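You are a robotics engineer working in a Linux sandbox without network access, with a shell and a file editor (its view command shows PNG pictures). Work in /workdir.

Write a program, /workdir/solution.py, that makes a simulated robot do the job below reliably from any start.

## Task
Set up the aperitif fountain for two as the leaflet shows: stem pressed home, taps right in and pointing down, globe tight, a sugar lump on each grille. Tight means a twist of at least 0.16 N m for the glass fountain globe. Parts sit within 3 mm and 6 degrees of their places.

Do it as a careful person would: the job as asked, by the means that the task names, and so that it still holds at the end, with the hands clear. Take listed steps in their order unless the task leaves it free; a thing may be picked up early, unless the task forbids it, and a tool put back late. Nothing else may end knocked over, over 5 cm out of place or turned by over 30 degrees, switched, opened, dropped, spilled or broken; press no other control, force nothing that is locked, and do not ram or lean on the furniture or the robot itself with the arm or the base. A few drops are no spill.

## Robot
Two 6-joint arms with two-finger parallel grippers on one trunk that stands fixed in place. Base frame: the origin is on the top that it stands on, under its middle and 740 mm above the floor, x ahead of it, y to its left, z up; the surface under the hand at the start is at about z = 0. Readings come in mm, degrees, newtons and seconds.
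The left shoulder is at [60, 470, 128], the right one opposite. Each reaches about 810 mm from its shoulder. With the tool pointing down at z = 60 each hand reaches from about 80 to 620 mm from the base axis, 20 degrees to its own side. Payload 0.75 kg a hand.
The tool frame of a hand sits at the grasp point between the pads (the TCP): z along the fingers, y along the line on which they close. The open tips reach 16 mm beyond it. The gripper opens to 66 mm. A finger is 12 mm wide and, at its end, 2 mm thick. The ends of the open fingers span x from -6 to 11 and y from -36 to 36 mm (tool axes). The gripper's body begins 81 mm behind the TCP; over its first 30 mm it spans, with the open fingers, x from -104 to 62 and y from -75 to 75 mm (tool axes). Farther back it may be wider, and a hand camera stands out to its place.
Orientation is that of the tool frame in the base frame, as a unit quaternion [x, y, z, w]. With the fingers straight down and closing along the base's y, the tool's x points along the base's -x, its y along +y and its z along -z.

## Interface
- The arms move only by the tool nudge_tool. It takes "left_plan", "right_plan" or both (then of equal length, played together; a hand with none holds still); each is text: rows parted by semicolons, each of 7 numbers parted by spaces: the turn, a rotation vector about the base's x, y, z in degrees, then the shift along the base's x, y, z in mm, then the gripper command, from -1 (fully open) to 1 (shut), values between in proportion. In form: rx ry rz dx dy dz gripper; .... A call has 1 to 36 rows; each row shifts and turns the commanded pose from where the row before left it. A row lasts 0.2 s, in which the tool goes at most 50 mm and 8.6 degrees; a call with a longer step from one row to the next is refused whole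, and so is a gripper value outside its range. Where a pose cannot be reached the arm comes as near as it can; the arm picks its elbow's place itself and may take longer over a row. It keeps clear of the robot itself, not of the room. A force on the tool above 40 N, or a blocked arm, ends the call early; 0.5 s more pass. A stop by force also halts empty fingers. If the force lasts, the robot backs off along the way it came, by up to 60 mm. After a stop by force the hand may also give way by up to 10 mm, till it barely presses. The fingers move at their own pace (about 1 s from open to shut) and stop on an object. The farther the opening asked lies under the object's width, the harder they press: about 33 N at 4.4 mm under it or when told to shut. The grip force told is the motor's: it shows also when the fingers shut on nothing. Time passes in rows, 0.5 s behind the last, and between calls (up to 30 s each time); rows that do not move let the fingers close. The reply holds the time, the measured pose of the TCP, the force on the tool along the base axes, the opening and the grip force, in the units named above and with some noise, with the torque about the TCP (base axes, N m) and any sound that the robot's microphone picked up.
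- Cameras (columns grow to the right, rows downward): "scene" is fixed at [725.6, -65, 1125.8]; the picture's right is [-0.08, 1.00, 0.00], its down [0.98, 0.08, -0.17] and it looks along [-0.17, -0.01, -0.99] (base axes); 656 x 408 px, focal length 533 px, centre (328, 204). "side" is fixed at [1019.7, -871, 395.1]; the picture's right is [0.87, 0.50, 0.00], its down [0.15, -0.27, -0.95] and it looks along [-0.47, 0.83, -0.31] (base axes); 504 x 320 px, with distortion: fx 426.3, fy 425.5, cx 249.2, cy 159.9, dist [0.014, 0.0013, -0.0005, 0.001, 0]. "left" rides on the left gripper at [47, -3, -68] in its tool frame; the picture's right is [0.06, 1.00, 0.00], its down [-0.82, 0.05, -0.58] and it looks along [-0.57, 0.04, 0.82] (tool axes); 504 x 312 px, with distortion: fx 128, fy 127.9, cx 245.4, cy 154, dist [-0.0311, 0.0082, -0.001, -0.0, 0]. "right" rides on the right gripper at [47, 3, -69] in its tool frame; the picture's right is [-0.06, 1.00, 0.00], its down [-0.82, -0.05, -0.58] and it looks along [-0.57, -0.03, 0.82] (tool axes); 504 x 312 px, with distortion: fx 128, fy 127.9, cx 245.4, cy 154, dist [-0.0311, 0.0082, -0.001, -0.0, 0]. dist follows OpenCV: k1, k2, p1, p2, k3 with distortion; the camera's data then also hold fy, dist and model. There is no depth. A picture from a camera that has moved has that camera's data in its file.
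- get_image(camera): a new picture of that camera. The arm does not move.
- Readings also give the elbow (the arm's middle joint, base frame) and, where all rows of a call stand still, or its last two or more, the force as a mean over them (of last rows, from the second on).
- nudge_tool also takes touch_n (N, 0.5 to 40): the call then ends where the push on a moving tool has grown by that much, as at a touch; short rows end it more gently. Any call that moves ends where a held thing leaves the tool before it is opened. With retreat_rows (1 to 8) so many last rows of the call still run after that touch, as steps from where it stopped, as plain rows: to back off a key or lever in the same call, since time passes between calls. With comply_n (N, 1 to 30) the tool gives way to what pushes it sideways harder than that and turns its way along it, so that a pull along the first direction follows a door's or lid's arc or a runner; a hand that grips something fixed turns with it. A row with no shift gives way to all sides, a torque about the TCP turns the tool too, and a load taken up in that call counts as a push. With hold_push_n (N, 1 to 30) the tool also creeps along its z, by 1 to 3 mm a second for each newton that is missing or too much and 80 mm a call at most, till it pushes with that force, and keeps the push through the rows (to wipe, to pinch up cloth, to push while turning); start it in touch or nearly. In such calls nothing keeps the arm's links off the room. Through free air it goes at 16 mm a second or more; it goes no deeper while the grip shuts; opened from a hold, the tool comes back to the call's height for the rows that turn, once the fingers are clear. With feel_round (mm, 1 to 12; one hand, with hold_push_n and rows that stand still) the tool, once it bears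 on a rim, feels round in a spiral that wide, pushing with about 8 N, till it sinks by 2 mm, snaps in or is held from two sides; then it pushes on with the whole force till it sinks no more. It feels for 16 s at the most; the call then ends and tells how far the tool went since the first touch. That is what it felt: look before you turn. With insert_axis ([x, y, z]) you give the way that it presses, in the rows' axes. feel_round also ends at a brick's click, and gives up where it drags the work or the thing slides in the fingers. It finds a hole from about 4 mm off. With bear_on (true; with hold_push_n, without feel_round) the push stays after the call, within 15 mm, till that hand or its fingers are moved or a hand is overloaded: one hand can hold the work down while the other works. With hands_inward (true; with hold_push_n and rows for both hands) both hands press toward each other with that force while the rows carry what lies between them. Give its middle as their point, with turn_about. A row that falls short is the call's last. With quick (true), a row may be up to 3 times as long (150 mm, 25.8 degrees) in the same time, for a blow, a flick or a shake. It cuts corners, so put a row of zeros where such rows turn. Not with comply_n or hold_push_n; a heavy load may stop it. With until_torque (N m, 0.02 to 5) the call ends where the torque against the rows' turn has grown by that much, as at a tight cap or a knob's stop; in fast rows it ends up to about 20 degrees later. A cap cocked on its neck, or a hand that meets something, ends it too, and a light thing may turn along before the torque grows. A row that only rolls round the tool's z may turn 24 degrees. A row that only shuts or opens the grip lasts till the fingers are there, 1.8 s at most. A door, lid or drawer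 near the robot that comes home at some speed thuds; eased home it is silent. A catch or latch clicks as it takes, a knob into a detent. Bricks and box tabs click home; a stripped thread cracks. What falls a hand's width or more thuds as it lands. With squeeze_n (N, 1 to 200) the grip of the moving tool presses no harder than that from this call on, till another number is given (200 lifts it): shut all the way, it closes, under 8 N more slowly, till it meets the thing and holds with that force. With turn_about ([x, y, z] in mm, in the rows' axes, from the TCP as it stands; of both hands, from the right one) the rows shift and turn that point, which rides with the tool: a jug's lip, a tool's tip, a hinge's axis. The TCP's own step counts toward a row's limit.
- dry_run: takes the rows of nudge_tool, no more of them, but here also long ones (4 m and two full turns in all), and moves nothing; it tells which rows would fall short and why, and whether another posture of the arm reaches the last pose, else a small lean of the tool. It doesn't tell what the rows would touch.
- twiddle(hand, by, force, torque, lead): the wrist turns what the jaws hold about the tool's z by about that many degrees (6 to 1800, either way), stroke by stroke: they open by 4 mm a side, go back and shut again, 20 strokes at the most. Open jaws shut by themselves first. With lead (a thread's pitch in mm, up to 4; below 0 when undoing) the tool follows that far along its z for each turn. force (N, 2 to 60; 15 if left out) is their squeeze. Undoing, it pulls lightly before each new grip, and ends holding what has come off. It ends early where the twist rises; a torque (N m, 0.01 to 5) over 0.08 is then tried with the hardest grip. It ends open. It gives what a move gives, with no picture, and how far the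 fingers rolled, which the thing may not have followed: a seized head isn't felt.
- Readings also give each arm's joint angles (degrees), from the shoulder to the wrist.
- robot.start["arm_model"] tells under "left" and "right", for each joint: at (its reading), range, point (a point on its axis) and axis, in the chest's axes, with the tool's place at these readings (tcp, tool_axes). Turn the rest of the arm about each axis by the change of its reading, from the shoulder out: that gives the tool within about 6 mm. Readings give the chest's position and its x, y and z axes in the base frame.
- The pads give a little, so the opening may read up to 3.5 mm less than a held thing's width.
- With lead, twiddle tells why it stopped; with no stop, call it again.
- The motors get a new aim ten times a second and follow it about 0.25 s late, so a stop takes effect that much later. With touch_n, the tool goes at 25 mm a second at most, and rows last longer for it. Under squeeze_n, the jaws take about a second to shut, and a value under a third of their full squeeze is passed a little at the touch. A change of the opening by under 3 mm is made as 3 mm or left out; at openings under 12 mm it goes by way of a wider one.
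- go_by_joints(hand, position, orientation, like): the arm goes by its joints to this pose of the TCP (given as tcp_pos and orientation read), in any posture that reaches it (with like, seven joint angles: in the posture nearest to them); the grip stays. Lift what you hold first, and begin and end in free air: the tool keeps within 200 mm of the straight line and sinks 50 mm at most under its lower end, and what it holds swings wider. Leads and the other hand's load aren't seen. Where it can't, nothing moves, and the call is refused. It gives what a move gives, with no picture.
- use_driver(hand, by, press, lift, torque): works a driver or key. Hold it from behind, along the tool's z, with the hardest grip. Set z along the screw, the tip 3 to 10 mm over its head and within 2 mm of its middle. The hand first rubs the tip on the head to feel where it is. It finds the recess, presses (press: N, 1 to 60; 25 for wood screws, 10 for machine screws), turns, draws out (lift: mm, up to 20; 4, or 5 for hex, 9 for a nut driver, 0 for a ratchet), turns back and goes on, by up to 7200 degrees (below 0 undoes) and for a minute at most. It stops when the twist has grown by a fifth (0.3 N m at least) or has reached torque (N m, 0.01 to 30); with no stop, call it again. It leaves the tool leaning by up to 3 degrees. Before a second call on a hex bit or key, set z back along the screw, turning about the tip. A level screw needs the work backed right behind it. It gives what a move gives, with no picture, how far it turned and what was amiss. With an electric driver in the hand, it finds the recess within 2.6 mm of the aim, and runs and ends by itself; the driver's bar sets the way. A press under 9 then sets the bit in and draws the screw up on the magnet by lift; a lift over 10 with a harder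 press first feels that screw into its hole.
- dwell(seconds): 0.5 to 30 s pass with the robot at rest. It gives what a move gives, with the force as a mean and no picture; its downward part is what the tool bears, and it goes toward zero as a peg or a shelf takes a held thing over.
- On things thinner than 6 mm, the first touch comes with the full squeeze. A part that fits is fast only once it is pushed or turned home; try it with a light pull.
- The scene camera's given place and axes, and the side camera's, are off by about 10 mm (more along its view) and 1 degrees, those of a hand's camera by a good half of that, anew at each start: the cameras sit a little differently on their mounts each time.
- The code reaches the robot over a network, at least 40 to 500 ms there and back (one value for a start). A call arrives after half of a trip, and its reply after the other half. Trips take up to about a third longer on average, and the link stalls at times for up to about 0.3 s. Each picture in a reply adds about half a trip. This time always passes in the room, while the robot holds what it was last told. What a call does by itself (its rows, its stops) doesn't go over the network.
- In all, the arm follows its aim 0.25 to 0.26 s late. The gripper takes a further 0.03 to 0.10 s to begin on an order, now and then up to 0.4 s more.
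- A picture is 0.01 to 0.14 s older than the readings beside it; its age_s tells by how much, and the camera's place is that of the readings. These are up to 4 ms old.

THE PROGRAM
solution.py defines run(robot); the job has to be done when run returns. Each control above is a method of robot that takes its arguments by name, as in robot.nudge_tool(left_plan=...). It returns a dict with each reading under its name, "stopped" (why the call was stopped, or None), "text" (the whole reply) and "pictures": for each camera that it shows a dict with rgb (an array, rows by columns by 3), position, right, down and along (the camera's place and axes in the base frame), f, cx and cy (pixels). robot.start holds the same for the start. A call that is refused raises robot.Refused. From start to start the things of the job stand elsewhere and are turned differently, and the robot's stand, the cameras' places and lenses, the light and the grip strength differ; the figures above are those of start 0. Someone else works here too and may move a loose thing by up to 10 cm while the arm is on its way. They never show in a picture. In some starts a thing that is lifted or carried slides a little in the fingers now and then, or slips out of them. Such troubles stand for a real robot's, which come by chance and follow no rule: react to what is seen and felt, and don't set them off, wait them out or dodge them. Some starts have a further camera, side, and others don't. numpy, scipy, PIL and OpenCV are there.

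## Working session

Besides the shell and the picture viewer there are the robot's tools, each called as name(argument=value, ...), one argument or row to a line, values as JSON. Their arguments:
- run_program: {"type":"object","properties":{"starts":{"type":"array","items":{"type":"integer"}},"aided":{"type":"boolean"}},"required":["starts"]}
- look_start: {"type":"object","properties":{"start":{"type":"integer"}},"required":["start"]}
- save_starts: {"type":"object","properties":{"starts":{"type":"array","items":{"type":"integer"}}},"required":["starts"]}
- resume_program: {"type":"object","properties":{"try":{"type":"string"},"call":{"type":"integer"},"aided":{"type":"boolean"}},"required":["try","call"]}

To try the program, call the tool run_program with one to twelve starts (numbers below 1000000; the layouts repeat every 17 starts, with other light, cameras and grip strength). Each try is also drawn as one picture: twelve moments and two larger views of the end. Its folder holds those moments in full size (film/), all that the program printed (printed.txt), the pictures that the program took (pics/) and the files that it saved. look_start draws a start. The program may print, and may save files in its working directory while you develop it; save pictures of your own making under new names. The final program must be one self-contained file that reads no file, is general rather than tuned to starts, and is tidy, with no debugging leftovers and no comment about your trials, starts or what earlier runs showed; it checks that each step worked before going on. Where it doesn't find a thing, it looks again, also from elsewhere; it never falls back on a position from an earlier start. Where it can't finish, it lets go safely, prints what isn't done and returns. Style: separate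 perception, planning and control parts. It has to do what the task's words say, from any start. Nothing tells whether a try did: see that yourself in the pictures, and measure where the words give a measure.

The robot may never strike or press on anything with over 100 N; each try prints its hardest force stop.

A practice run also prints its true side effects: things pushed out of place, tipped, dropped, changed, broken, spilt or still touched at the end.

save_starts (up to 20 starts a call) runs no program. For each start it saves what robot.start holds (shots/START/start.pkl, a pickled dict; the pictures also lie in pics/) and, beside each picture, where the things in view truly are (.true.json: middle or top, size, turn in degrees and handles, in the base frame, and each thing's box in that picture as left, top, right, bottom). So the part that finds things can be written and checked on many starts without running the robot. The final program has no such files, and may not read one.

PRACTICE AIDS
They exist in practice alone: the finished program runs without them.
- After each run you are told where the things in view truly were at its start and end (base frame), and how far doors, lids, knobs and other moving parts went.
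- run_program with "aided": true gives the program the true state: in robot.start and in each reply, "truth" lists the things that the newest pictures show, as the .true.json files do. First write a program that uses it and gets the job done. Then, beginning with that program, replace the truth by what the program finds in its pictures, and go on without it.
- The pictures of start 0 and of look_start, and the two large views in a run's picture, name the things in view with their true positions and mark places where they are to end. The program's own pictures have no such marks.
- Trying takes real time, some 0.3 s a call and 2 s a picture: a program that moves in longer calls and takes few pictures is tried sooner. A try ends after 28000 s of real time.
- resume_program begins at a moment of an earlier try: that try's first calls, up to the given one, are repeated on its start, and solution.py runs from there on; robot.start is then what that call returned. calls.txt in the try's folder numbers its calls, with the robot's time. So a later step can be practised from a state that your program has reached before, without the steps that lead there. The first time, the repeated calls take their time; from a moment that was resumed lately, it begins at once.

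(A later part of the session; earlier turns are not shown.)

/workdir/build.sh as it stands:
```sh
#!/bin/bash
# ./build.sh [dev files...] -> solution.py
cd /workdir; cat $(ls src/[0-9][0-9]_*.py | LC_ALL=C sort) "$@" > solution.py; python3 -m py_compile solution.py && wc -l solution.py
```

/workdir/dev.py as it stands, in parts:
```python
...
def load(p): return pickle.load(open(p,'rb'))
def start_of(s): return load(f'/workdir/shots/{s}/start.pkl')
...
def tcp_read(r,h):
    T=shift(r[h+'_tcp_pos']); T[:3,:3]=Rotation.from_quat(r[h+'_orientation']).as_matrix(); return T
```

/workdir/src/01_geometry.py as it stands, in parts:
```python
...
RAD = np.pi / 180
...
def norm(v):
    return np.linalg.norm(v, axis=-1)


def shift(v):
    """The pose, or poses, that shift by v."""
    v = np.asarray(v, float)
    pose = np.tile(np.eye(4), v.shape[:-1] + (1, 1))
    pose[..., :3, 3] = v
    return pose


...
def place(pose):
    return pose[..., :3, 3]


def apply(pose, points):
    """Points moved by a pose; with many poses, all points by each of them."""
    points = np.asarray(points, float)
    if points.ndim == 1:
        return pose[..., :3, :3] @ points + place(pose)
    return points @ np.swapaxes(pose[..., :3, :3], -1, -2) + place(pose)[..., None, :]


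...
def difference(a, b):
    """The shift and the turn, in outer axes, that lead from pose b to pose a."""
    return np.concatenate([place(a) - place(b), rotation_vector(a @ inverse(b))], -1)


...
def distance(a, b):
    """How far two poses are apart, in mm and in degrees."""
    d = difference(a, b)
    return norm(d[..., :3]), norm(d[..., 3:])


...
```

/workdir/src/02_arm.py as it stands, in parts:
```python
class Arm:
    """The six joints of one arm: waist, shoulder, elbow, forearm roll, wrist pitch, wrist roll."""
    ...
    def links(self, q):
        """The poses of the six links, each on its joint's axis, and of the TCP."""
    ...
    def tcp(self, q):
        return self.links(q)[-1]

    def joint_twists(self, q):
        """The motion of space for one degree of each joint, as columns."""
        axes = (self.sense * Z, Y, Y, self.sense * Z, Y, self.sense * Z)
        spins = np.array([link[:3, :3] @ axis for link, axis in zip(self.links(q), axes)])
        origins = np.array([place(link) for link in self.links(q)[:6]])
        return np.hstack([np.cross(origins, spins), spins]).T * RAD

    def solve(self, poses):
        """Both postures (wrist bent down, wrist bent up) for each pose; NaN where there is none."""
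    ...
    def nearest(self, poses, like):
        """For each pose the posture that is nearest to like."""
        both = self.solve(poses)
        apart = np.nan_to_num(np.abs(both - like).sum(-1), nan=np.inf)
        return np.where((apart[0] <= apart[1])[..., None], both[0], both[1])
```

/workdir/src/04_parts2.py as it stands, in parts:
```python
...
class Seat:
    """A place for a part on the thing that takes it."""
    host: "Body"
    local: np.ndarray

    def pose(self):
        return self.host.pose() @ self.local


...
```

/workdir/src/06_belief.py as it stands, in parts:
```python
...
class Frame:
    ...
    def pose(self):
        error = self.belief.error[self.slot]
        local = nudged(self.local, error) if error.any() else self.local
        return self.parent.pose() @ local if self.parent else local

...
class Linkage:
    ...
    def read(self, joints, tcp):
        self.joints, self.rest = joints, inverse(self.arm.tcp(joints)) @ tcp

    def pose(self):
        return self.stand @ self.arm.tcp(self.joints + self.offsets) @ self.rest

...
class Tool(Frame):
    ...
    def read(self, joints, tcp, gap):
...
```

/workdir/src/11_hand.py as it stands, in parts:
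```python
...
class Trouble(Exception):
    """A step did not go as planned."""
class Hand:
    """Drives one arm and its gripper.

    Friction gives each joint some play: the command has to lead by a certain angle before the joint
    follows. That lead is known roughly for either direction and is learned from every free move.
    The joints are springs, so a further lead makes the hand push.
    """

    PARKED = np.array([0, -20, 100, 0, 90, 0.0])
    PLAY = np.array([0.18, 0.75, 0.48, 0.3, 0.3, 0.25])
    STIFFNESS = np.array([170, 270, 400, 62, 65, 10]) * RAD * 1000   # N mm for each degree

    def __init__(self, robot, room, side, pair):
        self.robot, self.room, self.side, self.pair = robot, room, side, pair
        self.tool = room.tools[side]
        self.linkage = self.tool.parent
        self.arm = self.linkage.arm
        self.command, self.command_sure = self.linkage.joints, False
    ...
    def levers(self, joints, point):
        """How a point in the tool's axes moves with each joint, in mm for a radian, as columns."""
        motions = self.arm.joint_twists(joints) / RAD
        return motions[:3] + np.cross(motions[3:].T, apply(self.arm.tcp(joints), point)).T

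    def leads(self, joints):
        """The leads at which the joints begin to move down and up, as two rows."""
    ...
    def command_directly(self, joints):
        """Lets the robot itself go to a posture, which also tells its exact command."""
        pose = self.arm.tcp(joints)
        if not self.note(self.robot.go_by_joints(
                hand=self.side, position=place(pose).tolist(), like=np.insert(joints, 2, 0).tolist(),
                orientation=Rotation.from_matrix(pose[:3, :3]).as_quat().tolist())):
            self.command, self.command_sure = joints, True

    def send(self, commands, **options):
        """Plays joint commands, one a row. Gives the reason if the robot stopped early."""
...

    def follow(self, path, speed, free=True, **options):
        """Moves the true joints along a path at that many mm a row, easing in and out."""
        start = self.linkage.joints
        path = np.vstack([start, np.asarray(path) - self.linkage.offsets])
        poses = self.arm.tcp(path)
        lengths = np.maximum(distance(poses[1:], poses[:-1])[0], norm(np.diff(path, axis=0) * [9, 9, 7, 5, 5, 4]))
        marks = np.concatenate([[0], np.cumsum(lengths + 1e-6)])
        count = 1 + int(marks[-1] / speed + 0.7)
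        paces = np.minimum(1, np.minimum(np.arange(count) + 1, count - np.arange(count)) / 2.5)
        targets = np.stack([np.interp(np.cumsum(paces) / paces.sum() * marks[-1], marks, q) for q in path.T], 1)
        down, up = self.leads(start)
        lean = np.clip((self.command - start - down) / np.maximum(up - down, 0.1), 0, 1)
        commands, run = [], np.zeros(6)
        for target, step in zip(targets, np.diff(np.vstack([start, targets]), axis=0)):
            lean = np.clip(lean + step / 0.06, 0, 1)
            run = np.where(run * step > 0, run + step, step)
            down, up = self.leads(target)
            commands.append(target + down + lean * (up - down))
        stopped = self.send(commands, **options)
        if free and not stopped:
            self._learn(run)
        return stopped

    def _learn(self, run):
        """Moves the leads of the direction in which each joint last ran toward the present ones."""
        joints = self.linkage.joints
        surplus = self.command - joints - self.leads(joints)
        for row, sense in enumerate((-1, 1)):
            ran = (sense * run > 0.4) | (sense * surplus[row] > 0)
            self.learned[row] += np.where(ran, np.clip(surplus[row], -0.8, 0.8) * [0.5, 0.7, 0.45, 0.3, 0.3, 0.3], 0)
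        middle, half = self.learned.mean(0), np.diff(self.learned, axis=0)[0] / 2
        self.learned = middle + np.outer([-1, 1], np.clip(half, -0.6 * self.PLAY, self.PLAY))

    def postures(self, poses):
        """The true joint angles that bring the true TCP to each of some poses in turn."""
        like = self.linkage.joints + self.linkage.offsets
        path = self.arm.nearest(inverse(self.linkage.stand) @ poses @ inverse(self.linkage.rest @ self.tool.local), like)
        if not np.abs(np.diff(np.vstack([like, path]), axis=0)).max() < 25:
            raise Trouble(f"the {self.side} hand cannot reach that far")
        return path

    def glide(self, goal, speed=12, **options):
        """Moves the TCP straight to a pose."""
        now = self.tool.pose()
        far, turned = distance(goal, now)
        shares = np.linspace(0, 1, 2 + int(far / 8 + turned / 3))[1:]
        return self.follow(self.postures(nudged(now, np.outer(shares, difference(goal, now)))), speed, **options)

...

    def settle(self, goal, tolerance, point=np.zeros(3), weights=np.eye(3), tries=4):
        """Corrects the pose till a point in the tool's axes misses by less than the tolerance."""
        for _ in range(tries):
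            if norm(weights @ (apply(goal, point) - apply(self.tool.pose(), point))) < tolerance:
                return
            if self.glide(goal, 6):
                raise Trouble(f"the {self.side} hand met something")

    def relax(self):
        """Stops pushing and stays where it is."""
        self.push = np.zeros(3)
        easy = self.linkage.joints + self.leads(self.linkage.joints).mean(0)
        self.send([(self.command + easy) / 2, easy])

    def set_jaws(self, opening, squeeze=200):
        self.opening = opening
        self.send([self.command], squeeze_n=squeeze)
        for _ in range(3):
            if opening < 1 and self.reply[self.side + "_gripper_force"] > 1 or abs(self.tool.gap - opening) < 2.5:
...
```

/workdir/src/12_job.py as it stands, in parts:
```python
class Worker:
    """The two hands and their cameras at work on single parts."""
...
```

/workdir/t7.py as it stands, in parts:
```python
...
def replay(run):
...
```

```bash
cd /workdir && cat > t8.py <<'EOF'
exec(open('/workdir/dev.py').read())
log=load('runs/010_start2/log.pkl'); T0=tcp_read(log[0][1],'left'); arm=Arm(start_of(2),'left'); q0=None
for tag,r in log:
    q=np.delete(r['left_joint angles'],2); q=(q+arm.nearest(tcp_read(r,'left'),q))/2; q0=q if q0 is None else q0
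    if tag in('zero','zero3','tiny+zeros') and r is not log[7][1]: continue
    print(tag[:8].ljust(8),difference(tcp_read(r,'left'),T0)[:3].round(1),(q-q0).round(2),np.round(r['left_contact_force']))
EOF
python3 t8.py | cut -c1-110
```

```text
zero     [-0.4 -0.3 -1.7] [ 0.07  0.08  0.15  0.05 -0.12 -0.12] [-0.  1.  0.]
tiny     [-0.5 -0.5 -3.1] [ 0.11  0.18  0.25 -0.07 -0.21 -0.01] [1. 0. 1.]
tiny     [-0.4 -0.5 -3. ] [ 0.1   0.24  0.23 -0.06 -0.19 -0.02] [-1.  0.  0.]
tiny     [-0.3 -0.5 -3.1] [ 0.08  0.27  0.18  0.03 -0.11 -0.17] [ 0.  0. -0.]
tiny     [-0.3 -0.5 -3.2] [ 0.08  0.27  0.19  0.03 -0.12 -0.17] [-0.  1. -0.]
tiny     [-0.3 -0.6 -3.3] [ 0.08  0.27  0.19  0.03 -0.13 -0.15] [-1.  0. -1.]
tiny     [-0.3 -0.6 -3.4] [ 0.08  0.28  0.2   0.03 -0.14 -0.15] [0. 0. 0.]
tiny     [-0.3 -0.6 -3.5] [ 0.08  0.28  0.2   0.03 -0.15 -0.15] [-1.  1.  0.]
tiny     [-0.2 -0.9 -3.7] [ 0.1   0.3   0.19  0.01 -0.17 -0.13] [-0.  1.  1.]
y0.3     [-0.4 -1.1 -4.8] [ 0.16  0.38  0.25 -0.17 -0.21  0.06] [-1.  0.  0.]
y0.3     [-0.4 -1.1 -4.9] [ 0.16  0.38  0.26 -0.17 -0.22  0.05] [-0. -0.  0.]
y0.3     [-0.4 -1.1 -5. ] [ 0.16  0.38  0.32 -0.17 -0.23  0.05] [ 0. -0.  0.]
y0.3     [-0.4 -0.8 -5. ] [ 0.14  0.37  0.33 -0.14 -0.24  0.02] [0. 0. 1.]
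y0.3     [-0.4 -0.8 -5.1] [ 0.14  0.37  0.34 -0.14 -0.25  0.02] [-0. -1.  0.]
y0.3     [-0.5 -0.9 -5.2] [ 0.09  0.36  0.37  0.15 -0.29 -0.47] [ 1. -1.  1.]
y0.3     [-0.5 -0.7 -5.5] [ 0.11  0.38  0.34  0.   -0.2  -0.27] [ 0. -2.  1.]
y0.3     [ 0.1 -0.5 -5.7] [-0.02  0.42  0.37  0.35 -0.22 -0.66] [ 1. -1.  1.]
y0.3     [ 0.  -0.4 -5.9] [-0.07  0.41  0.4   0.35 -0.24 -0.72] [ 0. -0. -1.]
y0.3     [ 0.  -0.3 -6. ] [-0.08  0.41  0.41  0.36 -0.3  -0.73] [ 1. -0.  1.]
y0.3     [ 0.  -0.2 -6.1] [-0.09  0.4   0.42  0.37 -0.31 -0.75] [0. 1. 0.]
y0.3     [ 0.  -0.1 -6.2] [-0.07  0.42  0.38  0.28 -0.22 -0.68] [ 1. -1.  0.]
y0.3     [ 0.   0.3 -6.3] [-0.1   0.4   0.41  0.32 -0.18 -0.73] [ 0. -1. -0.]
y0.3     [ 0.2  0.7 -6.5] [-0.19  0.4   0.48  0.52 -0.2  -0.95] [ 1. -2.  0.]
y0.3     [ 0.4  1.2 -6.6] [-0.28  0.4   0.5   0.63 -0.21 -1.12] [ 1. -1.  1.]
y0.3     [ 0.4  1.8 -6.8] [-0.37  0.37  0.55  0.73 -0.23 -1.25] [ 0. -2. -0.]
y0.3slow [ 0.4  2.  -7.1] [-0.39  0.36  0.63  0.8  -0.26 -1.28] [ 1. -1.  0.]
y0.3slow [ 0.4  2.4 -7. ] [-0.48  0.36  0.6   0.93 -0.18 -1.46] [ 1. -2.  1.]
y0.3slow [ 0.4  2.5 -7.1] [-0.51  0.35  0.63  1.07 -0.21 -1.58] [ 0. -0.  0.]
y0.3slow [ 0.3  2.6 -7.3] [-0.51  0.34  0.71  1.07 -0.23 -1.58] [ 1. -1.  2.]
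y0.3slow [ 0.5  3.  -7.6] [-0.6   0.34  0.74  1.17 -0.25 -1.75] [ 1. -2.  1.]
y0.3slow [ 0.4  3.1 -7.8] [-0.58  0.31  0.69  1.06 -0.14 -1.64] [ 2. -1.  0.]
y0.3slow [ 0.5  3.5 -7.9] [-0.66  0.3   0.76  1.15 -0.15 -1.75] [ 2. -2.  2.]
y0.3slow [ 0.5  4.1 -8.4] [-0.7   0.28  0.84  1.26 -0.25 -1.88] [ 2. -2. -0.]
y0.3slow [ 0.5  4.2 -8.6] [-0.71  0.28  0.91  1.27 -0.27 -1.89] [ 0. -1.  0.]
y0.3slow [ 0.7  4.5 -8.4] [-0.79  0.28  0.89  1.36 -0.25 -2.  ] [ 1. -0.  0.]
x0.5     [ 0.7  4.7 -8.5] [-0.8   0.27  0.91  1.38 -0.26 -2.02] [ 1. -1.  0.]
x0.5     [ 0.7  4.8 -8.5] [-0.81  0.27  0.92  1.39 -0.26 -2.03] [-0. -1.  0.]
x0.5     [ 0.8  5.  -8.5] [-0.88  0.26  0.92  1.46 -0.26 -2.17] [-0.  1. -1.]
x0.5     [ 1.2  5.6 -8.3] [-0.98  0.24  0.95  1.61 -0.32 -2.35] [-1.  0. -1.]
x0.5     [ 1.4  5.7 -8. ] [-1.    0.25  0.91  1.63 -0.29 -2.38] [-0.  0. -0.]
x0.5     [ 1.5  5.6 -7.8] [-1.    0.26  0.88  1.62 -0.27 -2.37] [-0.  0. -0.]
x0.5     [ 1.6  5.9 -7.7] [-1.08  0.24  0.85  1.68 -0.29 -2.5 ] [-2.  1. -1.]
x0.5     [ 1.8  6.  -7.4] [-1.09  0.25  0.82  1.7  -0.26 -2.53] [-1.  1. -1.]
x0.5     [ 2.1  5.8 -7.2] [-1.09  0.28  0.71  1.74 -0.24 -2.57] [-2.  1. -1.]
x0.5     [ 2.9  6.4 -5.8] [-1.23  0.25  0.62  1.96 -0.27 -2.86] [-2.  0. -2.]
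x0.5     [ 3.1  6.3 -5.5] [-1.28  0.26  0.52  1.96 -0.19 -2.86] [-2.  2. -1.]
x0.5     [ 3.4  6.2 -4.6] [-1.29  0.25  0.43  1.95 -0.21 -2.93] [-4.  1. -2.]
x0.5     [ 3.6  6.2 -4.4] [-1.29  0.26  0.35  2.01 -0.19 -2.94] [-3.  2. -2.]
x0.5     [ 4.5  6.7 -4. ] [-1.42  0.3   0.26  2.21 -0.14 -3.22] [-2.  1. -1.]
x0.5     [ 4.8  6.6 -4.4] [-1.42  0.39  0.21  2.22 -0.17 -3.24] [-3.  1. -2.]
x0.5     [ 5.   6.5 -4.1] [-1.43  0.4   0.17  2.22 -0.14 -3.24] [-3.  2. -1.]
y+-5     [ 7.1  9.8 -4.2] [-2.1   0.46  0.11  3.15 -0.13 -4.47] [-1. -0. -0.]
y+-5     [ 6.5  8.3 -4. ] [-1.81  0.48  0.08  2.56 -0.08 -3.67] [-3.  2. -1.]
y+-5     [ 7.6  9.8 -3.7] [-2.11  0.47  0.03  3.14 -0.1  -4.48] [ 0.  0. -0.]
y+-5     [ 6.6  8.2 -3.8] [-1.75  0.47  0.04  2.34 -0.13 -3.43] [-2.  2. -1.]
y+-5     [ 6.7  9.3 -3.8] [-1.99  0.44  0.05  2.92 -0.06 -4.12] [ 1. -2.  1.]
y+-5     [ 6.4  7.6 -4.5] [-1.67  0.57  0.02  2.31 -0.11 -3.37] [-3.  2. -2.]
y+-5     [ 7.6  9.5 -4.1] [-2.1   0.56 -0.01  3.09 -0.06 -4.42] [-0. -1.  0.]
y+-5     [ 6.6  7.8 -4.3] [-1.73  0.57  0.01  2.53 -0.1  -3.57] [-2.  1. -1.]
y+-5     [ 7.6  9.4 -4.1] [-2.09  0.57 -0.01  3.13 -0.06 -4.45] [-1. -0.  0.]
y+-5     [ 6.9  7.7 -4.2] [-1.73  0.59 -0.08  2.53 -0.09 -3.58] [-3.  3. -2.]
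y+-5z    [ 7.6  9.5 -4. ] [-2.12  0.56 -0.04  3.22 -0.08 -4.42] [ 0. -1.  1.]
y+-5z    [ 6.6  7.7 -4.3] [-1.69  0.58 -0.05  2.33 -0.09 -3.45] [-2.  1. -1.]
y+-5z    [ 7.7  9.7 -4.4] [-2.17  0.57 -0.03  3.17 -0.09 -4.5 ] [ 0. -1.  0.]
y+-5z    [ 7.3  8.2 -4.7] [-1.85  0.66 -0.06  2.57 -0.11 -3.72] [-2.  2. -1.]
y+-5z    [ 8.3 10.  -4.6] [-2.22  0.65 -0.05  3.29 -0.1  -4.69] [ 1. -1.  1.]
y+-5z    [ 7.2  8.1 -4.5] [-1.82  0.65 -0.06  2.59 -0.11 -3.76] [-2.  2. -1.]
y+-5z    [ 8.3  9.6 -4.4] [-2.19  0.67 -0.09  3.25 -0.03 -4.58] [ 1. -1.  2.]
y+-5z    [ 7.   7.6 -4.9] [-1.7   0.67 -0.05  2.35 -0.09 -3.47] [-1.  2. -1.]
y+-5z    [ 7.7  9.4 -4.6] [-2.09  0.65 -0.07  3.12  0.01 -4.33] [ 1. -1. -0.]
y+-5z    [ 7.   7.9 -4.8] [-1.77  0.68 -0.11  2.43  0.03 -3.54] [-2.  1. -1.]
touch    [ 7.   7.9 -4.8] [-1.77  0.66 -0.04  2.43 -0.08 -3.56] [-1.  1.  0.]
touch    [ 7.1  7.8 -4.7] [-1.77  0.67 -0.06  2.42 -0.07 -3.55] [-1.  0. -0.]
touch    [ 7.1  7.8 -4.7] [-1.77  0.67 -0.06  2.42 -0.07 -3.55] [-1.  0. -0.]
touch    [ 7.2  7.8 -4.7] [-1.77  0.67 -0.07  2.43 -0.06 -3.56] [0. 0. 0.]
touch    [ 7.1  7.6 -4.7] [-1.79  0.69 -0.11  2.62 -0.   -3.71] [-1.  0. -1.]
touch    [ 7.1  7.6 -4.8] [-1.79  0.69 -0.1   2.62 -0.01 -3.71] [-0.  0. -0.]
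touch    [ 7.2  7.6 -4.8] [-1.79  0.7  -0.11  2.62 -0.01 -3.72] [-0.  1.  0.]
touch    [ 7.2  7.7 -4.9] [-1.79  0.73 -0.05  2.61 -0.1  -3.71] [-1. -1.  0.]
```

```bash
cd /workdir && ls runs/013_start3/pics | head -30; sed -n 60,100p runs/013_start3/calls.txt | cut -c1-80 | grep get_image
```

```text
000_left.json
000_left.png
000_right.json
000_right.png
000_scene.json
000_scene.png
000_side.json
000_side.png
003_left.json
003_left.png
004_right.json
004_right.png
005_scene.json
005_scene.png
008_left.json
008_left.png
011_left.json
011_left.png
014_left.json
014_left.png
022_left.json
022_left.png
026_left.json
026_left.png
029_right.json
029_right.png
031_left.json
031_left.png
032_right.json
032_right.png
61 101.1 s get_image
62 101.7 s get_image
66 115.6 s get_image
68 123.1 s get_image
70 132.0 s get_image
72 137.2 s get_image
76 155.8 s get_image
81 163.9 s get_image
83 169.3 s get_image
85 175.7 s get_image
87 178.4 s get_image
88 179.0 s get_image
99 193.3 s get_image
100 194.0 s get_image
```

```bash
cd /workdir && df -h . | tail -1; du -sh runs; nproc; free -g | head -2; ls runs/013_start3/pics/*.png | sed 's/.*\///' | tr '\n' ' '; ls runs/013_start3/ov | tr '\n' ' '
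```

```text
/dev/vda        252G  1.8G   80G   3% /
379M	runs
2
               total        used        free      shared  buff/cache   available
Mem:               3           0           3           0           0           3
000_left.png 000_right.png 000_scene.png 000_side.png 003_left.png 004_right.png 005_scene.png 008_left.png 011_left.png 014_left.png 022_left.png 026_left.png 029_right.png 031_left.png 032_right.png 048_left.png 049_right.png 074_left.png 075_right.png 081_right.png 084_right.png 087_left.png 089_left.png 095_right.png 101_right.png 103_right.png 106_left.png 108_right.png 109_left.png 121_right.png 122_left.png 133_right.png 135_left.png 148_right.png 149_left.png 162_right.png 163_left.png 177_right.png 178_left.png 196_left.png 197_right.png 202_left.png 213_left.png 217_left.png 219_right.png 222_left.png 223_right.png 239_left.png 240_right.png 246_right.png 249_right.png 251_left.png 253_left.png 257_right.png 262_right.png 264_right.png 266_left.png 269_right.png 270_left.png 281_right.png 282_left.png 292_right.png 293_left.png 304_right.png 305_left.png 319_left.png 320_right.png 325_left.png 331_left.png 335_left.png 337_right.png 339_left.png 340_right.png 350_left.png 351_right.png 367_left.png 368_right.png 374_right.png 376_right.png 378_left.png 380_left.png 383_right.png 391_right.png 393_right.png 395_left.png 398_right.png 399_left.png 411_right.png 412_left.png 424_left.png 425_right.png 430_left.png 0007_left.jpg 0009_left.jpg 0011_left.jpg 0018_left.jpg 0021_left.jpg 0023_right.jpg 0025_left.jpg 0026_right.jpg 0039_left.jpg 0040_right.jpg 0061_left.jpg 0062_right.jpg 0066_right.jpg 0068_right.jpg 0070_left.jpg 0072_left.jpg 0076_right.jpg 0081_right.jpg 0083_right.jpg 0085_left.jpg 0087_right.jpg 0088_left.jpg 0099_right.jpg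 0100_left.jpg 0110_right.jpg 0111_left.jpg 0123_right.jpg 0124_left.jpg 0136_right.jpg 0137_left.jpg 0150_right.jpg 0151_left.jpg 0167_left.jpg 0168_right.jpg 0172_left.jpg 0182_left.jpg 0185_left.jpg 0187_right.jpg 0190_left.jpg 0191_right.jpg 0206_left.jpg 0207_right.jpg 0212_right.jpg 0214_right.jpg 0216_left.jpg 0218_left.jpg 0221_right.jpg 0226_right.jpg 0228_right.jpg 0230_left.jpg 0232_right.jpg 0233_left.jpg 0244_right.jpg 0245_left.jpg 0254_right.jpg 0255_left.jpg 0266_right.jpg 0267_left.jpg 0280_left.jpg 0281_right.jpg 0285_left.jpg 0291_left.jpg 0294_left.jpg 0296_right.jpg 0298_left.jpg 0299_right.jpg 0309_left.jpg 0310_right.jpg 0325_left.jpg 0326_right.jpg 0331_right.jpg 0333_right.jpg 0335_left.jpg 0337_left.jpg 0340_right.jpg 0347_right.jpg 0349_right.jpg 0351_left.jpg 0354_right.jpg 0355_left.jpg 0366_right.jpg 0367_left.jpg 0379_left.jpg 0380_right.jpg 0384_left.jpg 
```

```bash
cd /workdir && python3 - <<'EOF'
import cv2,numpy as np
n=['095_right','101_right','108_right','106_left','213_left','217_left','219_right','240_right','084_right']
t=[]
for a in n:
    im=cv2.imread(f'runs/013_start3/pics/{a}.png')[20:312,110:400]; im=cv2.resize(im,(560,560),interpolation=cv2.INTER_CUBIC); cv2.putText(im,a,(5,20),0,0.7,(0,0,255),2); t.append(im)
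cv2.imwrite('v/a.jpg',np.vstack([np.hstack(t[i:i+3]) for i in (0,3,6)]),[1,90])
EOF
```

```text
(no output)
```

View /workdir/v/a.jpg

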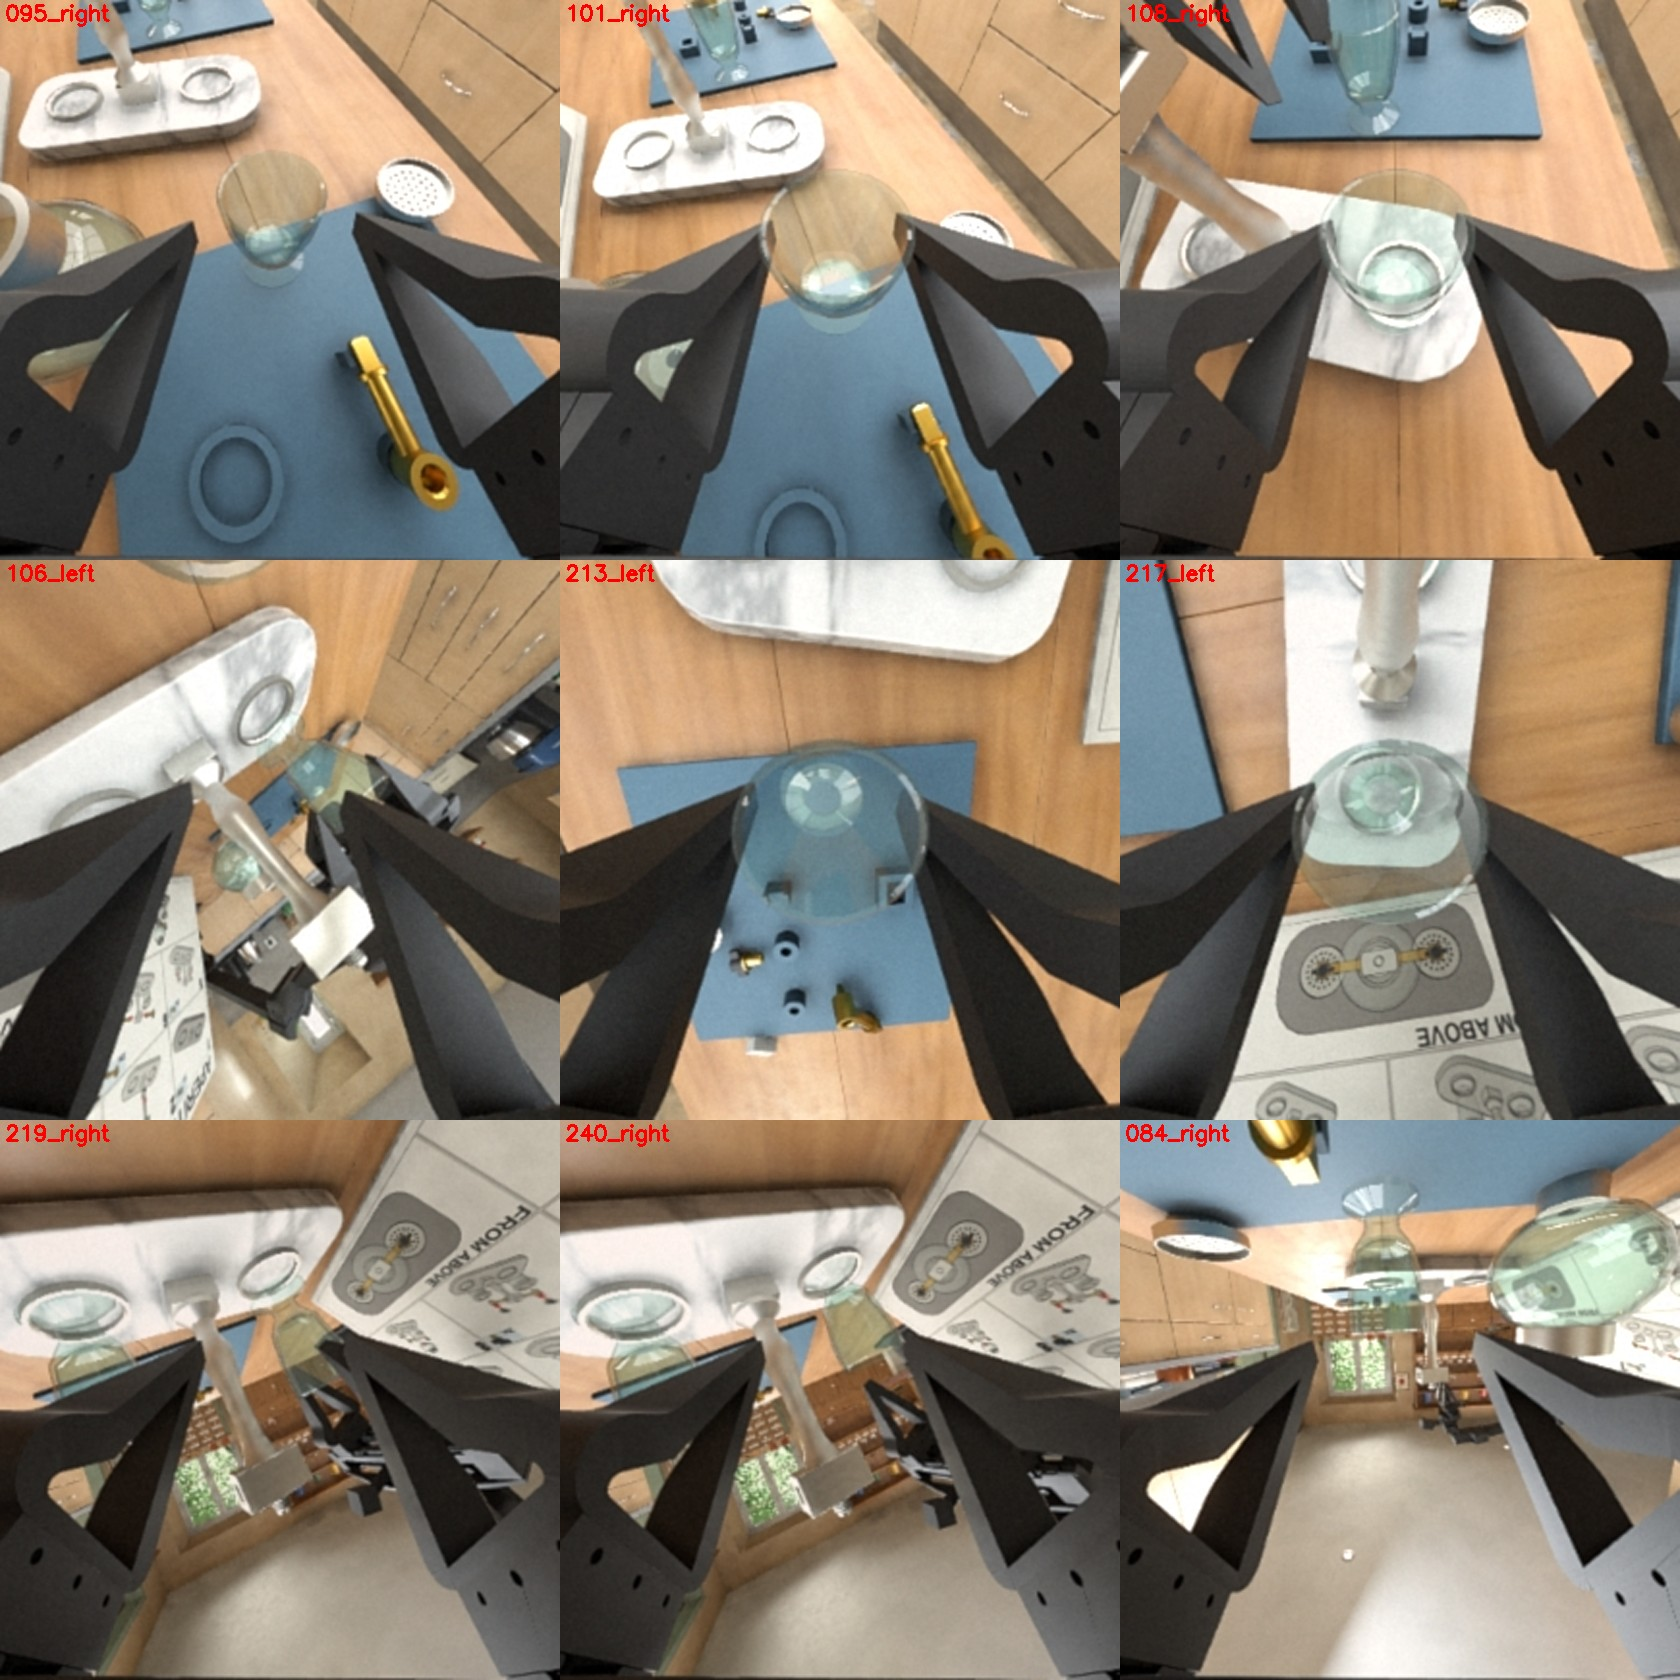

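```bash
cd /workdir && cat > t8.py <<'EOF'
__name__='x'; exec(open('/workdir/t7.py').read())
import re
D=[]
for run in ('runs/013_start3',):
    arms,rows=replay(run); tr=open(run+'/trace.txt').read()
    trav={int(m) for m in re.findall(r'travel (\d+)',tr)}
    for r in rows:
        if not (r['n'] in trav or r['n']+1 in trav and len(r['path'])>8): continue
        arm=arms[r['s']]; q=r['q']; L=arm.links(q)
        rad=lambda p:(p-arm.shoulder)@L[0][:3,0]/1000
        e,w,t=rad(place(L[2])),rad(place(L[4])),rad(place(L[6]))
        Jz=(lambda m:(m[:3]+np.cross(m[3:].T,place(L[6])).T)[2]/1000)(arm.joint_twists(q)/RAD)
        d=r['path'][-1]-r['path'][-3]
        D.append(dict(lead=r['c']-q,d=d,e=e,w=w,t=t,Jz=Jz,s=r['s']))
print(len(D))
for j in range(6):
    R=[r for r in D if abs(r['d'][j])>0.4]; s=np.array([np.sign(r['d'][j]) for r in R]); y=np.array([r['lead'][j] for r in R])
    if j==1: g=np.array([[r['e'],r['w'],r['t']] for r in R])
    elif j==2: g=np.array([[r['w']-r['e'],r['t']-r['e']] for r in R])
    else: g=np.array([[r['Jz'][j]] for r in R])
    for name,A in (('a',np.column_stack([g,s,np.ones(len(R))])),('b',np.column_stack([g,s,s*np.abs(g.sum(1)),np.ones(len(R))]))):
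        c=np.linalg.lstsq(A,y,rcond=None)[0]; print(j,name,len(R),c,'rms %.2f'%np.std(y-A@c))
EOF
python3 t8.py
```

```text
Traceback (most recent call last):
  File "/workdir/t8.py", line 1, in <module>
    __name__='x'; exec(open('/workdir/t7.py').read())
                  ~~~~^^^^^^^^^^^^^^^^^^^^^^^^^^^^^^^
  File "<string>", line 1, in <module>
  File "<string>", line 2, in <module>
  File "/workdir/src/04_parts2.py", line 119, in <module>
    @dataclasses.dataclass(eq=False)
     ~~~~~~~~~~~~~~~~~~~~~^^^^^^^^^^
AttributeError: 'NoneType' object has no attribute '__dict__'. Did you mean: '__dir__'?
```

```bash
cd /workdir && sed -i 's/host: "Body"/host: object/' src/04_parts2.py && python3 t8.py
```

```text
Traceback (most recent call last):
  File "/workdir/t8.py", line 13, in <module>
    d=r['path'][-1]-r['path'][-3]
                    ~~~~~~~~~^^^^
IndexError: index -3 is out of bounds for axis 0 with size 1
```

```bash
cd /workdir && sed -i "s/if not (r\['n'\] in trav or r\['n'\]+1 in trav and len(r\['path'\])>8): continue/if not (r['n'] in trav or r['n']+1 in trav) or len(r['path'])<6: continue/" t8.py && python3 t8.py
```

```text
51
0 a 45 [0.   0.12 0.06] rms 0.14
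0 b 45 [0.   0.12 0.   0.06] rms 0.14
1 a 49 [-5.68  0.69  0.78  1.2  -0.79] rms 0.22
1 b 49 [-1.36 -2.19  0.47  0.46  0.64 -0.19] rms 0.20
2 a 42 [ 0.24 -1.62  0.53 -0.06] rms 0.35
2 b 42 [ 0.78 -1.62  0.73 -0.33 -0.22] rms 0.35
3 a 50 [ 3.21  0.17 -0.04] rms 0.22
3 b 50 [ 2.5   0.09  1.7  -0.05] rms 0.21
4 a 46 [ 1.75  0.12 -0.08] rms 0.30
4 b 46 [ 2.4   0.    2.66 -0.08] rms 0.29
5 a 51 [-0.    0.38  0.09] rms 0.25
5 b 51 [-0.    0.38 -0.    0.09] rms 0.25
```

```bash
cd /workdir && python3 - <<'EOF'
import re
p='src/11_hand.py'; s=open(p).read()
s=s.replace("PLAY = np.array([0.18, 0.75, 0.48, 0.3, 0.3, 0.25])","PLAY = np.array([0.14, 0.78, 0.42, 0.2, 0.22, 0.3])")
a=s.index("    def follow(self"); b=s.index("    def postures(self")
s=s[:a]+'''    def follow(self, path, speed, free=True, **options):
        """Moves the true joints along a path at that many mm a row, easing in and out.

        After a free move the command eases back into the play, so that the joints do not creep on.
        """
        start = self.linkage.joints
        path = np.vstack([start, np.asarray(path) - self.linkage.offsets])
        poses = self.arm.tcp(path)
        lengths = np.maximum(distance(poses[1:], poses[:-1])[0], norm(np.diff(path, axis=0) * [9, 9, 7, 5, 5, 4]))
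        marks = np.concatenate([[0], np.cumsum(lengths + 1e-6)])
        count = 1 + int(marks[-1] / speed + 0.7)
        paces = np.minimum(1, np.minimum(np.arange(count) + 1, count - np.arange(count)) / 2.5)
        targets = np.stack([np.interp(np.cumsum(paces) / paces.sum() * marks[-1], marks, q) for q in path.T], 1)
        down, up = self.leads(start)
        lean = np.clip((self.command - start - down) / np.maximum(up - down, 0.1), 0, 1)
        commands, run = [], np.zeros(6)
        for target, step in zip(targets, np.diff(np.vstack([start, targets]), axis=0)):
            lean = np.clip(lean + step / 0.04, 0, 1)
            run = np.where(run * step > 0, run + step, step)
            down, up = self.leads(target)
            commands.append(target + down + lean * (up - down))
        aim = commands[-1]
        if free:
            commands += [aim, aim, aim + (0.5 - lean) * (up - down) * [0, 0.6, 0.5, 0, 0, 0]]
        stopped = self.send(commands, **options)
        if free and not stopped:
            self._learn(aim, run)
        return stopped

    def _learn(self, aim, run):
        """Moves the leads of the direction in which each joint last ran toward those that it needed."""
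        surplus = np.clip(aim - self.linkage.joints - self.leads(self.linkage.joints), -0.7, 0.7)
        news = np.where(np.outer([-1, 1], run) > 0.1, surplus * [0.35, 0.5, 0.3, 0.2, 0.2, 0.2], 0)
        self.learned += news + 0.4 * news[::-1]
        middle, half = self.learned.mean(0), np.diff(self.learned, axis=0)[0] / 2
        self.learned = middle + np.outer([-1, 1], np.clip(half, -0.5 * self.PLAY, 0.6 * self.PLAY))

'''+s[b:]
a=s.index("    def settle(self"); b=s.index("    def relax(self")
s=s[:a]+'''    def settle(self, goal, tolerance, point=np.zeros(3), weights=np.eye(3), tries=4):
        """Corrects the pose till a point in the tool's axes misses by less than the tolerance; gives the miss.

        The shoulder, which has most play, is left out of corrections that hardly need it.
        """
        for left in range(tries, -1, -1):
            now, joints = self.tool.pose(), self.linkage.joints + self.linkage.offsets
            miss = np.concatenate([weights @ (apply(goal, point) - apply(now, point)), 0.4 * difference(goal, now)[3:]])
            if norm(miss) < tolerance or not left:
                return norm(miss)
            rows = np.vstack([weights @ self.levers(joints, point) * RAD, 0.4 * self.arm.joint_twists(joints)[3:] / RAD])
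            step = np.linalg.solve(rows.T @ rows + 0.002 * np.eye(6), rows.T @ miss)
            rows[:, 1] = 0
            without = np.linalg.solve(rows.T @ rows + 0.002 * np.eye(6), rows.T @ miss)
            if self.follow([joints + (without if norm(rows @ without - miss) < 0.6 * tolerance else step)], 6):
                raise Trouble(f"the {self.side} hand met something")

'''+s[b:]
open(p,'w').write(s)
EOF
cat > exp/jit2.py <<'EOF'

import pickle,time
np.set_printoptions(precision=1,suppress=True,linewidth=200)
def run(robot):
    w=Worker(robot); h=w.hands['left']; rng=np.random.default_rng(1); out=open('out.txt','w')
    for hh in w.hands.values(): hh.command_directly(Hand.PARKED)
    W=np.diag([1,1,0.25]); f=h.follow; cnt=[0]
    def fol(*a,**k): cnt[0]+=1; return f(*a,**k)
    h.follow=fol
    for base in ([30,30,55,40,70,100.],[20,20,90,60,60,-20.],[35,25,45,10,75,0.]):
        base=np.array(base); h.follow([base],40); T=h.arm.tcp(base); print('travel',difference(h.tool.pose(),T),file=out)
        for i in range(8):
            g=shift(rng.normal(0,[2,2,3]))@T; c=cnt[0]; m=h.settle(g,0.8,weights=W,tries=6); e=difference(h.tool.pose(),g); n=cnt[0]-c
            g2=shift(-5*Z)@g; h.glide(g2,4,free=False); e2=difference(h.tool.pose(),g2); h.glide(g,4); e3=difference(h.tool.pose(),g)
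            print(n,'%.1f'%m,e[:3],'down',e2[:3],'up',e3[:3],file=out)
        print(h.learned.round(2).tolist(),file=out)
    out.close()
EOF
./build.sh exp/jit2.py
```

```text
1799 solution.py
```

run_program(
  starts=[5],
)

```text
start 5: the program ran to its end; ended at 171 s after 97 calls; force stops 0; side effects: none; picture: runs/015_start5/film.png
truly, at the start (base frame, mm): marble fountain plinth middle [534.0, 84.0, 19.0], turned 16.0 degrees; aperitif glass middle [356.0, -52.0, 45.0], turned 99.0 degrees; sugar grille middle [643.0, -242.0, 16.0], turned 15.0 degrees; sugar lump middle [596.0, -333.0, 14.0], turned -88.0 degrees; brass fountain tap middle [486.0, -288.0, 18.0], turned -45.0 degrees; black tap key middle [483.0, -144.0, 23.0], turned -129.0 degrees; aperitif glass middle [610.0, 265.0, 49.0], turned -18.0 degrees; sugar grille middle [655.0, 358.0, 14.0], turned -77.0 degrees; sugar lump middle [586.0, 424.0, 14.0], turned -42.0 degrees; brass fountain tap middle [518.0, 377.0, 18.0], turned -112.0 degrees; black tap key middle [396.0, 252.0, 15.0], turned -7.0 degrees; fountain stem middle [374.0, 320.0, 19.0], turned -123.0 degrees; glass fountain globe middle [278.0, -172.0, 44.0], turned 52.0 degrees; aperitif fountain leaflet middle [178.0, 139.0, 133.0], turned 89.0 degrees; striped t-shirt middle [326.0, -476.0, 31.0], its own corners (two of the hem, then the upper outer ends) [[292.0, -448.0, 2.0], [350.0, -459.0, 1.0], [412.0, -444.0, 1.0], [278.0, -513.0, 1.0]], the middle of its top edge [391.0, -495.0, 19.0], 20% lying open; board with fountain stem middle [512.0, 405.0, 15.0], turned 90.0 degrees
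truly, at the end (base frame, mm): marble fountain plinth middle [534.0, 84.0, 19.0], turned 16.0 degrees; aperitif glass middle [356.0, -52.0, 45.0], turned 99.0 degrees; sugar grille middle [643.0, -242.0, 16.0], turned 15.0 degrees; sugar lump middle [596.0, -333.0, 14.0], turned -88.0 degrees; brass fountain tap middle [486.0, -288.0, 18.0], turned -45.0 degrees; black tap key middle [483.0, -144.0, 23.0], turned -129.0 degrees; aperitif glass middle [610.0, 265.0, 49.0], turned -18.0 degrees; sugar grille middle [655.0, 358.0, 14.0], turned -77.0 degrees; sugar lump middle [586.0, 424.0, 14.0], turned -42.0 degrees; brass fountain tap middle [518.0, 377.0, 18.0], turned -112.0 degrees; black tap key middle [396.0, 252.0, 15.0], turned -7.0 degrees; fountain stem middle [374.0, 320.0, 19.0], turned -123.0 degrees; glass fountain globe middle [278.0, -172.0, 44.0], turned 52.0 degrees; striped t-shirt middle [326.0, -476.0, 31.0], its own corners (two of the hem, then the upper outer ends) [[292.0, -448.0, 2.0], [350.0, -459.0, 1.0], [412.0, -444.0, 1.0], [278.0, -513.0, 1.0]], the middle of its top edge [391.0, -495.0, 19.0], 20% lying open; aperitif fountain leaflet middle [178.0, 139.0, 133.0], turned 89.0 degrees; board with fountain stem middle [512.0, 405.0, 15.0], turned 90.0 degrees
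```

```bash
cd /workdir && cat runs/015*/out.txt
```

```text
travel [-1.5  0.5  0.9 -0.   0.2  0.3]
1 0.7 [ 0.1 -0.2 -2.6] down [-0.9  1.  -4.6] up [-0.1  0.  -1.4]
1 0.7 [-0.1  0.4  1.3] down [-0.5 -0.4 -2.4] up [-1.1 -0.4  0.5]
4 0.4 [0.1 0.1 1.1] down [-0.3  0.4 -0.9] up [-0.1  0.3 -1.1]
1 0.4 [-0.1  0.3 -0.5] down [ 0.3 -0.6  1.7] up [-0.6  0.1 -0.5]
2 0.6 [-0.   0.4 -1.8] down [ 0.6 -0.1  0.3] up [-0.5  0.6  2.2]
4 0.7 [ 0.6 -0.1  0.7] down [-0.6 -0.6  1.2] up [ 0.1 -0.6  1.2]
6 1.2 [-0.9  0.6  0.2] down [-0.1 -0.3  0.9] up [ 0.8 -0.2 -0.5]
2 0.6 [-0.6  0.1  0.7] down [-0.4 -0.3  0. ] up [ 0.  -0.2 -0.4]
[[0.02, -0.08, 0.1, 0.05, 0.09, 0.02], [-0.01, -0.03, -0.21, -0.12, -0.08, -0.28]]
travel [-0.2 -0.8 -0.1 -0.1 -0.1 -0. ]
1 0.6 [-0.3 -0.3 -1.1] down [-0.4 -0.4  2.3] up [0.7 0.3 0.8]
2 0.7 [0.4 0.3 1.2] down [ 0.2 -0.4  1. ] up [-0.3  0.3 -0.9]
2 0.6 [ 0.5 -0.1  1.4] down [ 0.5 -0.3 -0.8] up [-0.   0.5 -1.3]
1 0.6 [ 0.4  0.3 -0.1] down [ 0.4 -0.1  1.2] up [ 0.4 -0.3 -0.2]
2 0.7 [ 0.2 -0.5  0.7] down [0.4 0.1 1.1] up [ 0.2 -0.6  0.5]
2 0.4 [0.2 0.3 0.3] down [-0.2 -0.2 -2.2] up [-0.  -0.8 -1.5]
2 0.5 [ 0.2 -0.3  0.9] down [0.2 0.1 0.3] up [-0.2 -0.2  0.8]
3 0.4 [-0.1 -0.3 -0.9] down [ 0.2 -0.7 -0.5] up [ 0.4  0.6 -0.2]
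[[-0.07, -0.15, 0.02, 0.08, 0.08, 0.01], [-0.12, 0.02, -0.19, -0.11, 0.03, -0.29]]
travel [ 1.2 -0.5 -0.8  0.2  0.   0.2]
1 0.5 [-0.3 -0.3  0.8] down [-0.1  1.4  0.6] up [-1.9  0.7  2.6]
1 0.6 [ 0.4 -0.1 -1.7] down [-0.8 -1.2  0.6] up [ 0.5  0.6 -0.8]
1 0.6 [ 0.4 -0.1 -1.5] down [-0.6 -0.9 -0.1] up [-0.8  0.8  1.5]
1 0.7 [ 0.4 -0.5 -0.1] down [ 0.6 -0.7 -0.2] up [-0.9  0.1  2.7]
1 0.5 [0.1 0.5 0. ] down [ 0.7 -0.2 -0.1] up [-0.2 -0.7  0.3]
1 0.3 [-0.3  0.   0.1] down [0.  0.4 0.2] up [-0.1 -0.5 -1.6]
1 0.6 [ 0.5 -0.2  1.4] down [ 0.3  0.4 -0.9] up [-0.5  0.1 -0.7]
1 0.4 [ 0.2  0.3 -0.8] down [ 0.6  0.4 -0.3] up [ 0.  -0.5 -0. ]
[[-0.02, -0.28, 0.52, 0.12, -0.11, -0.0], [-0.08, -0.3, 0.14, -0.06, -0.33, -0.3]]
```

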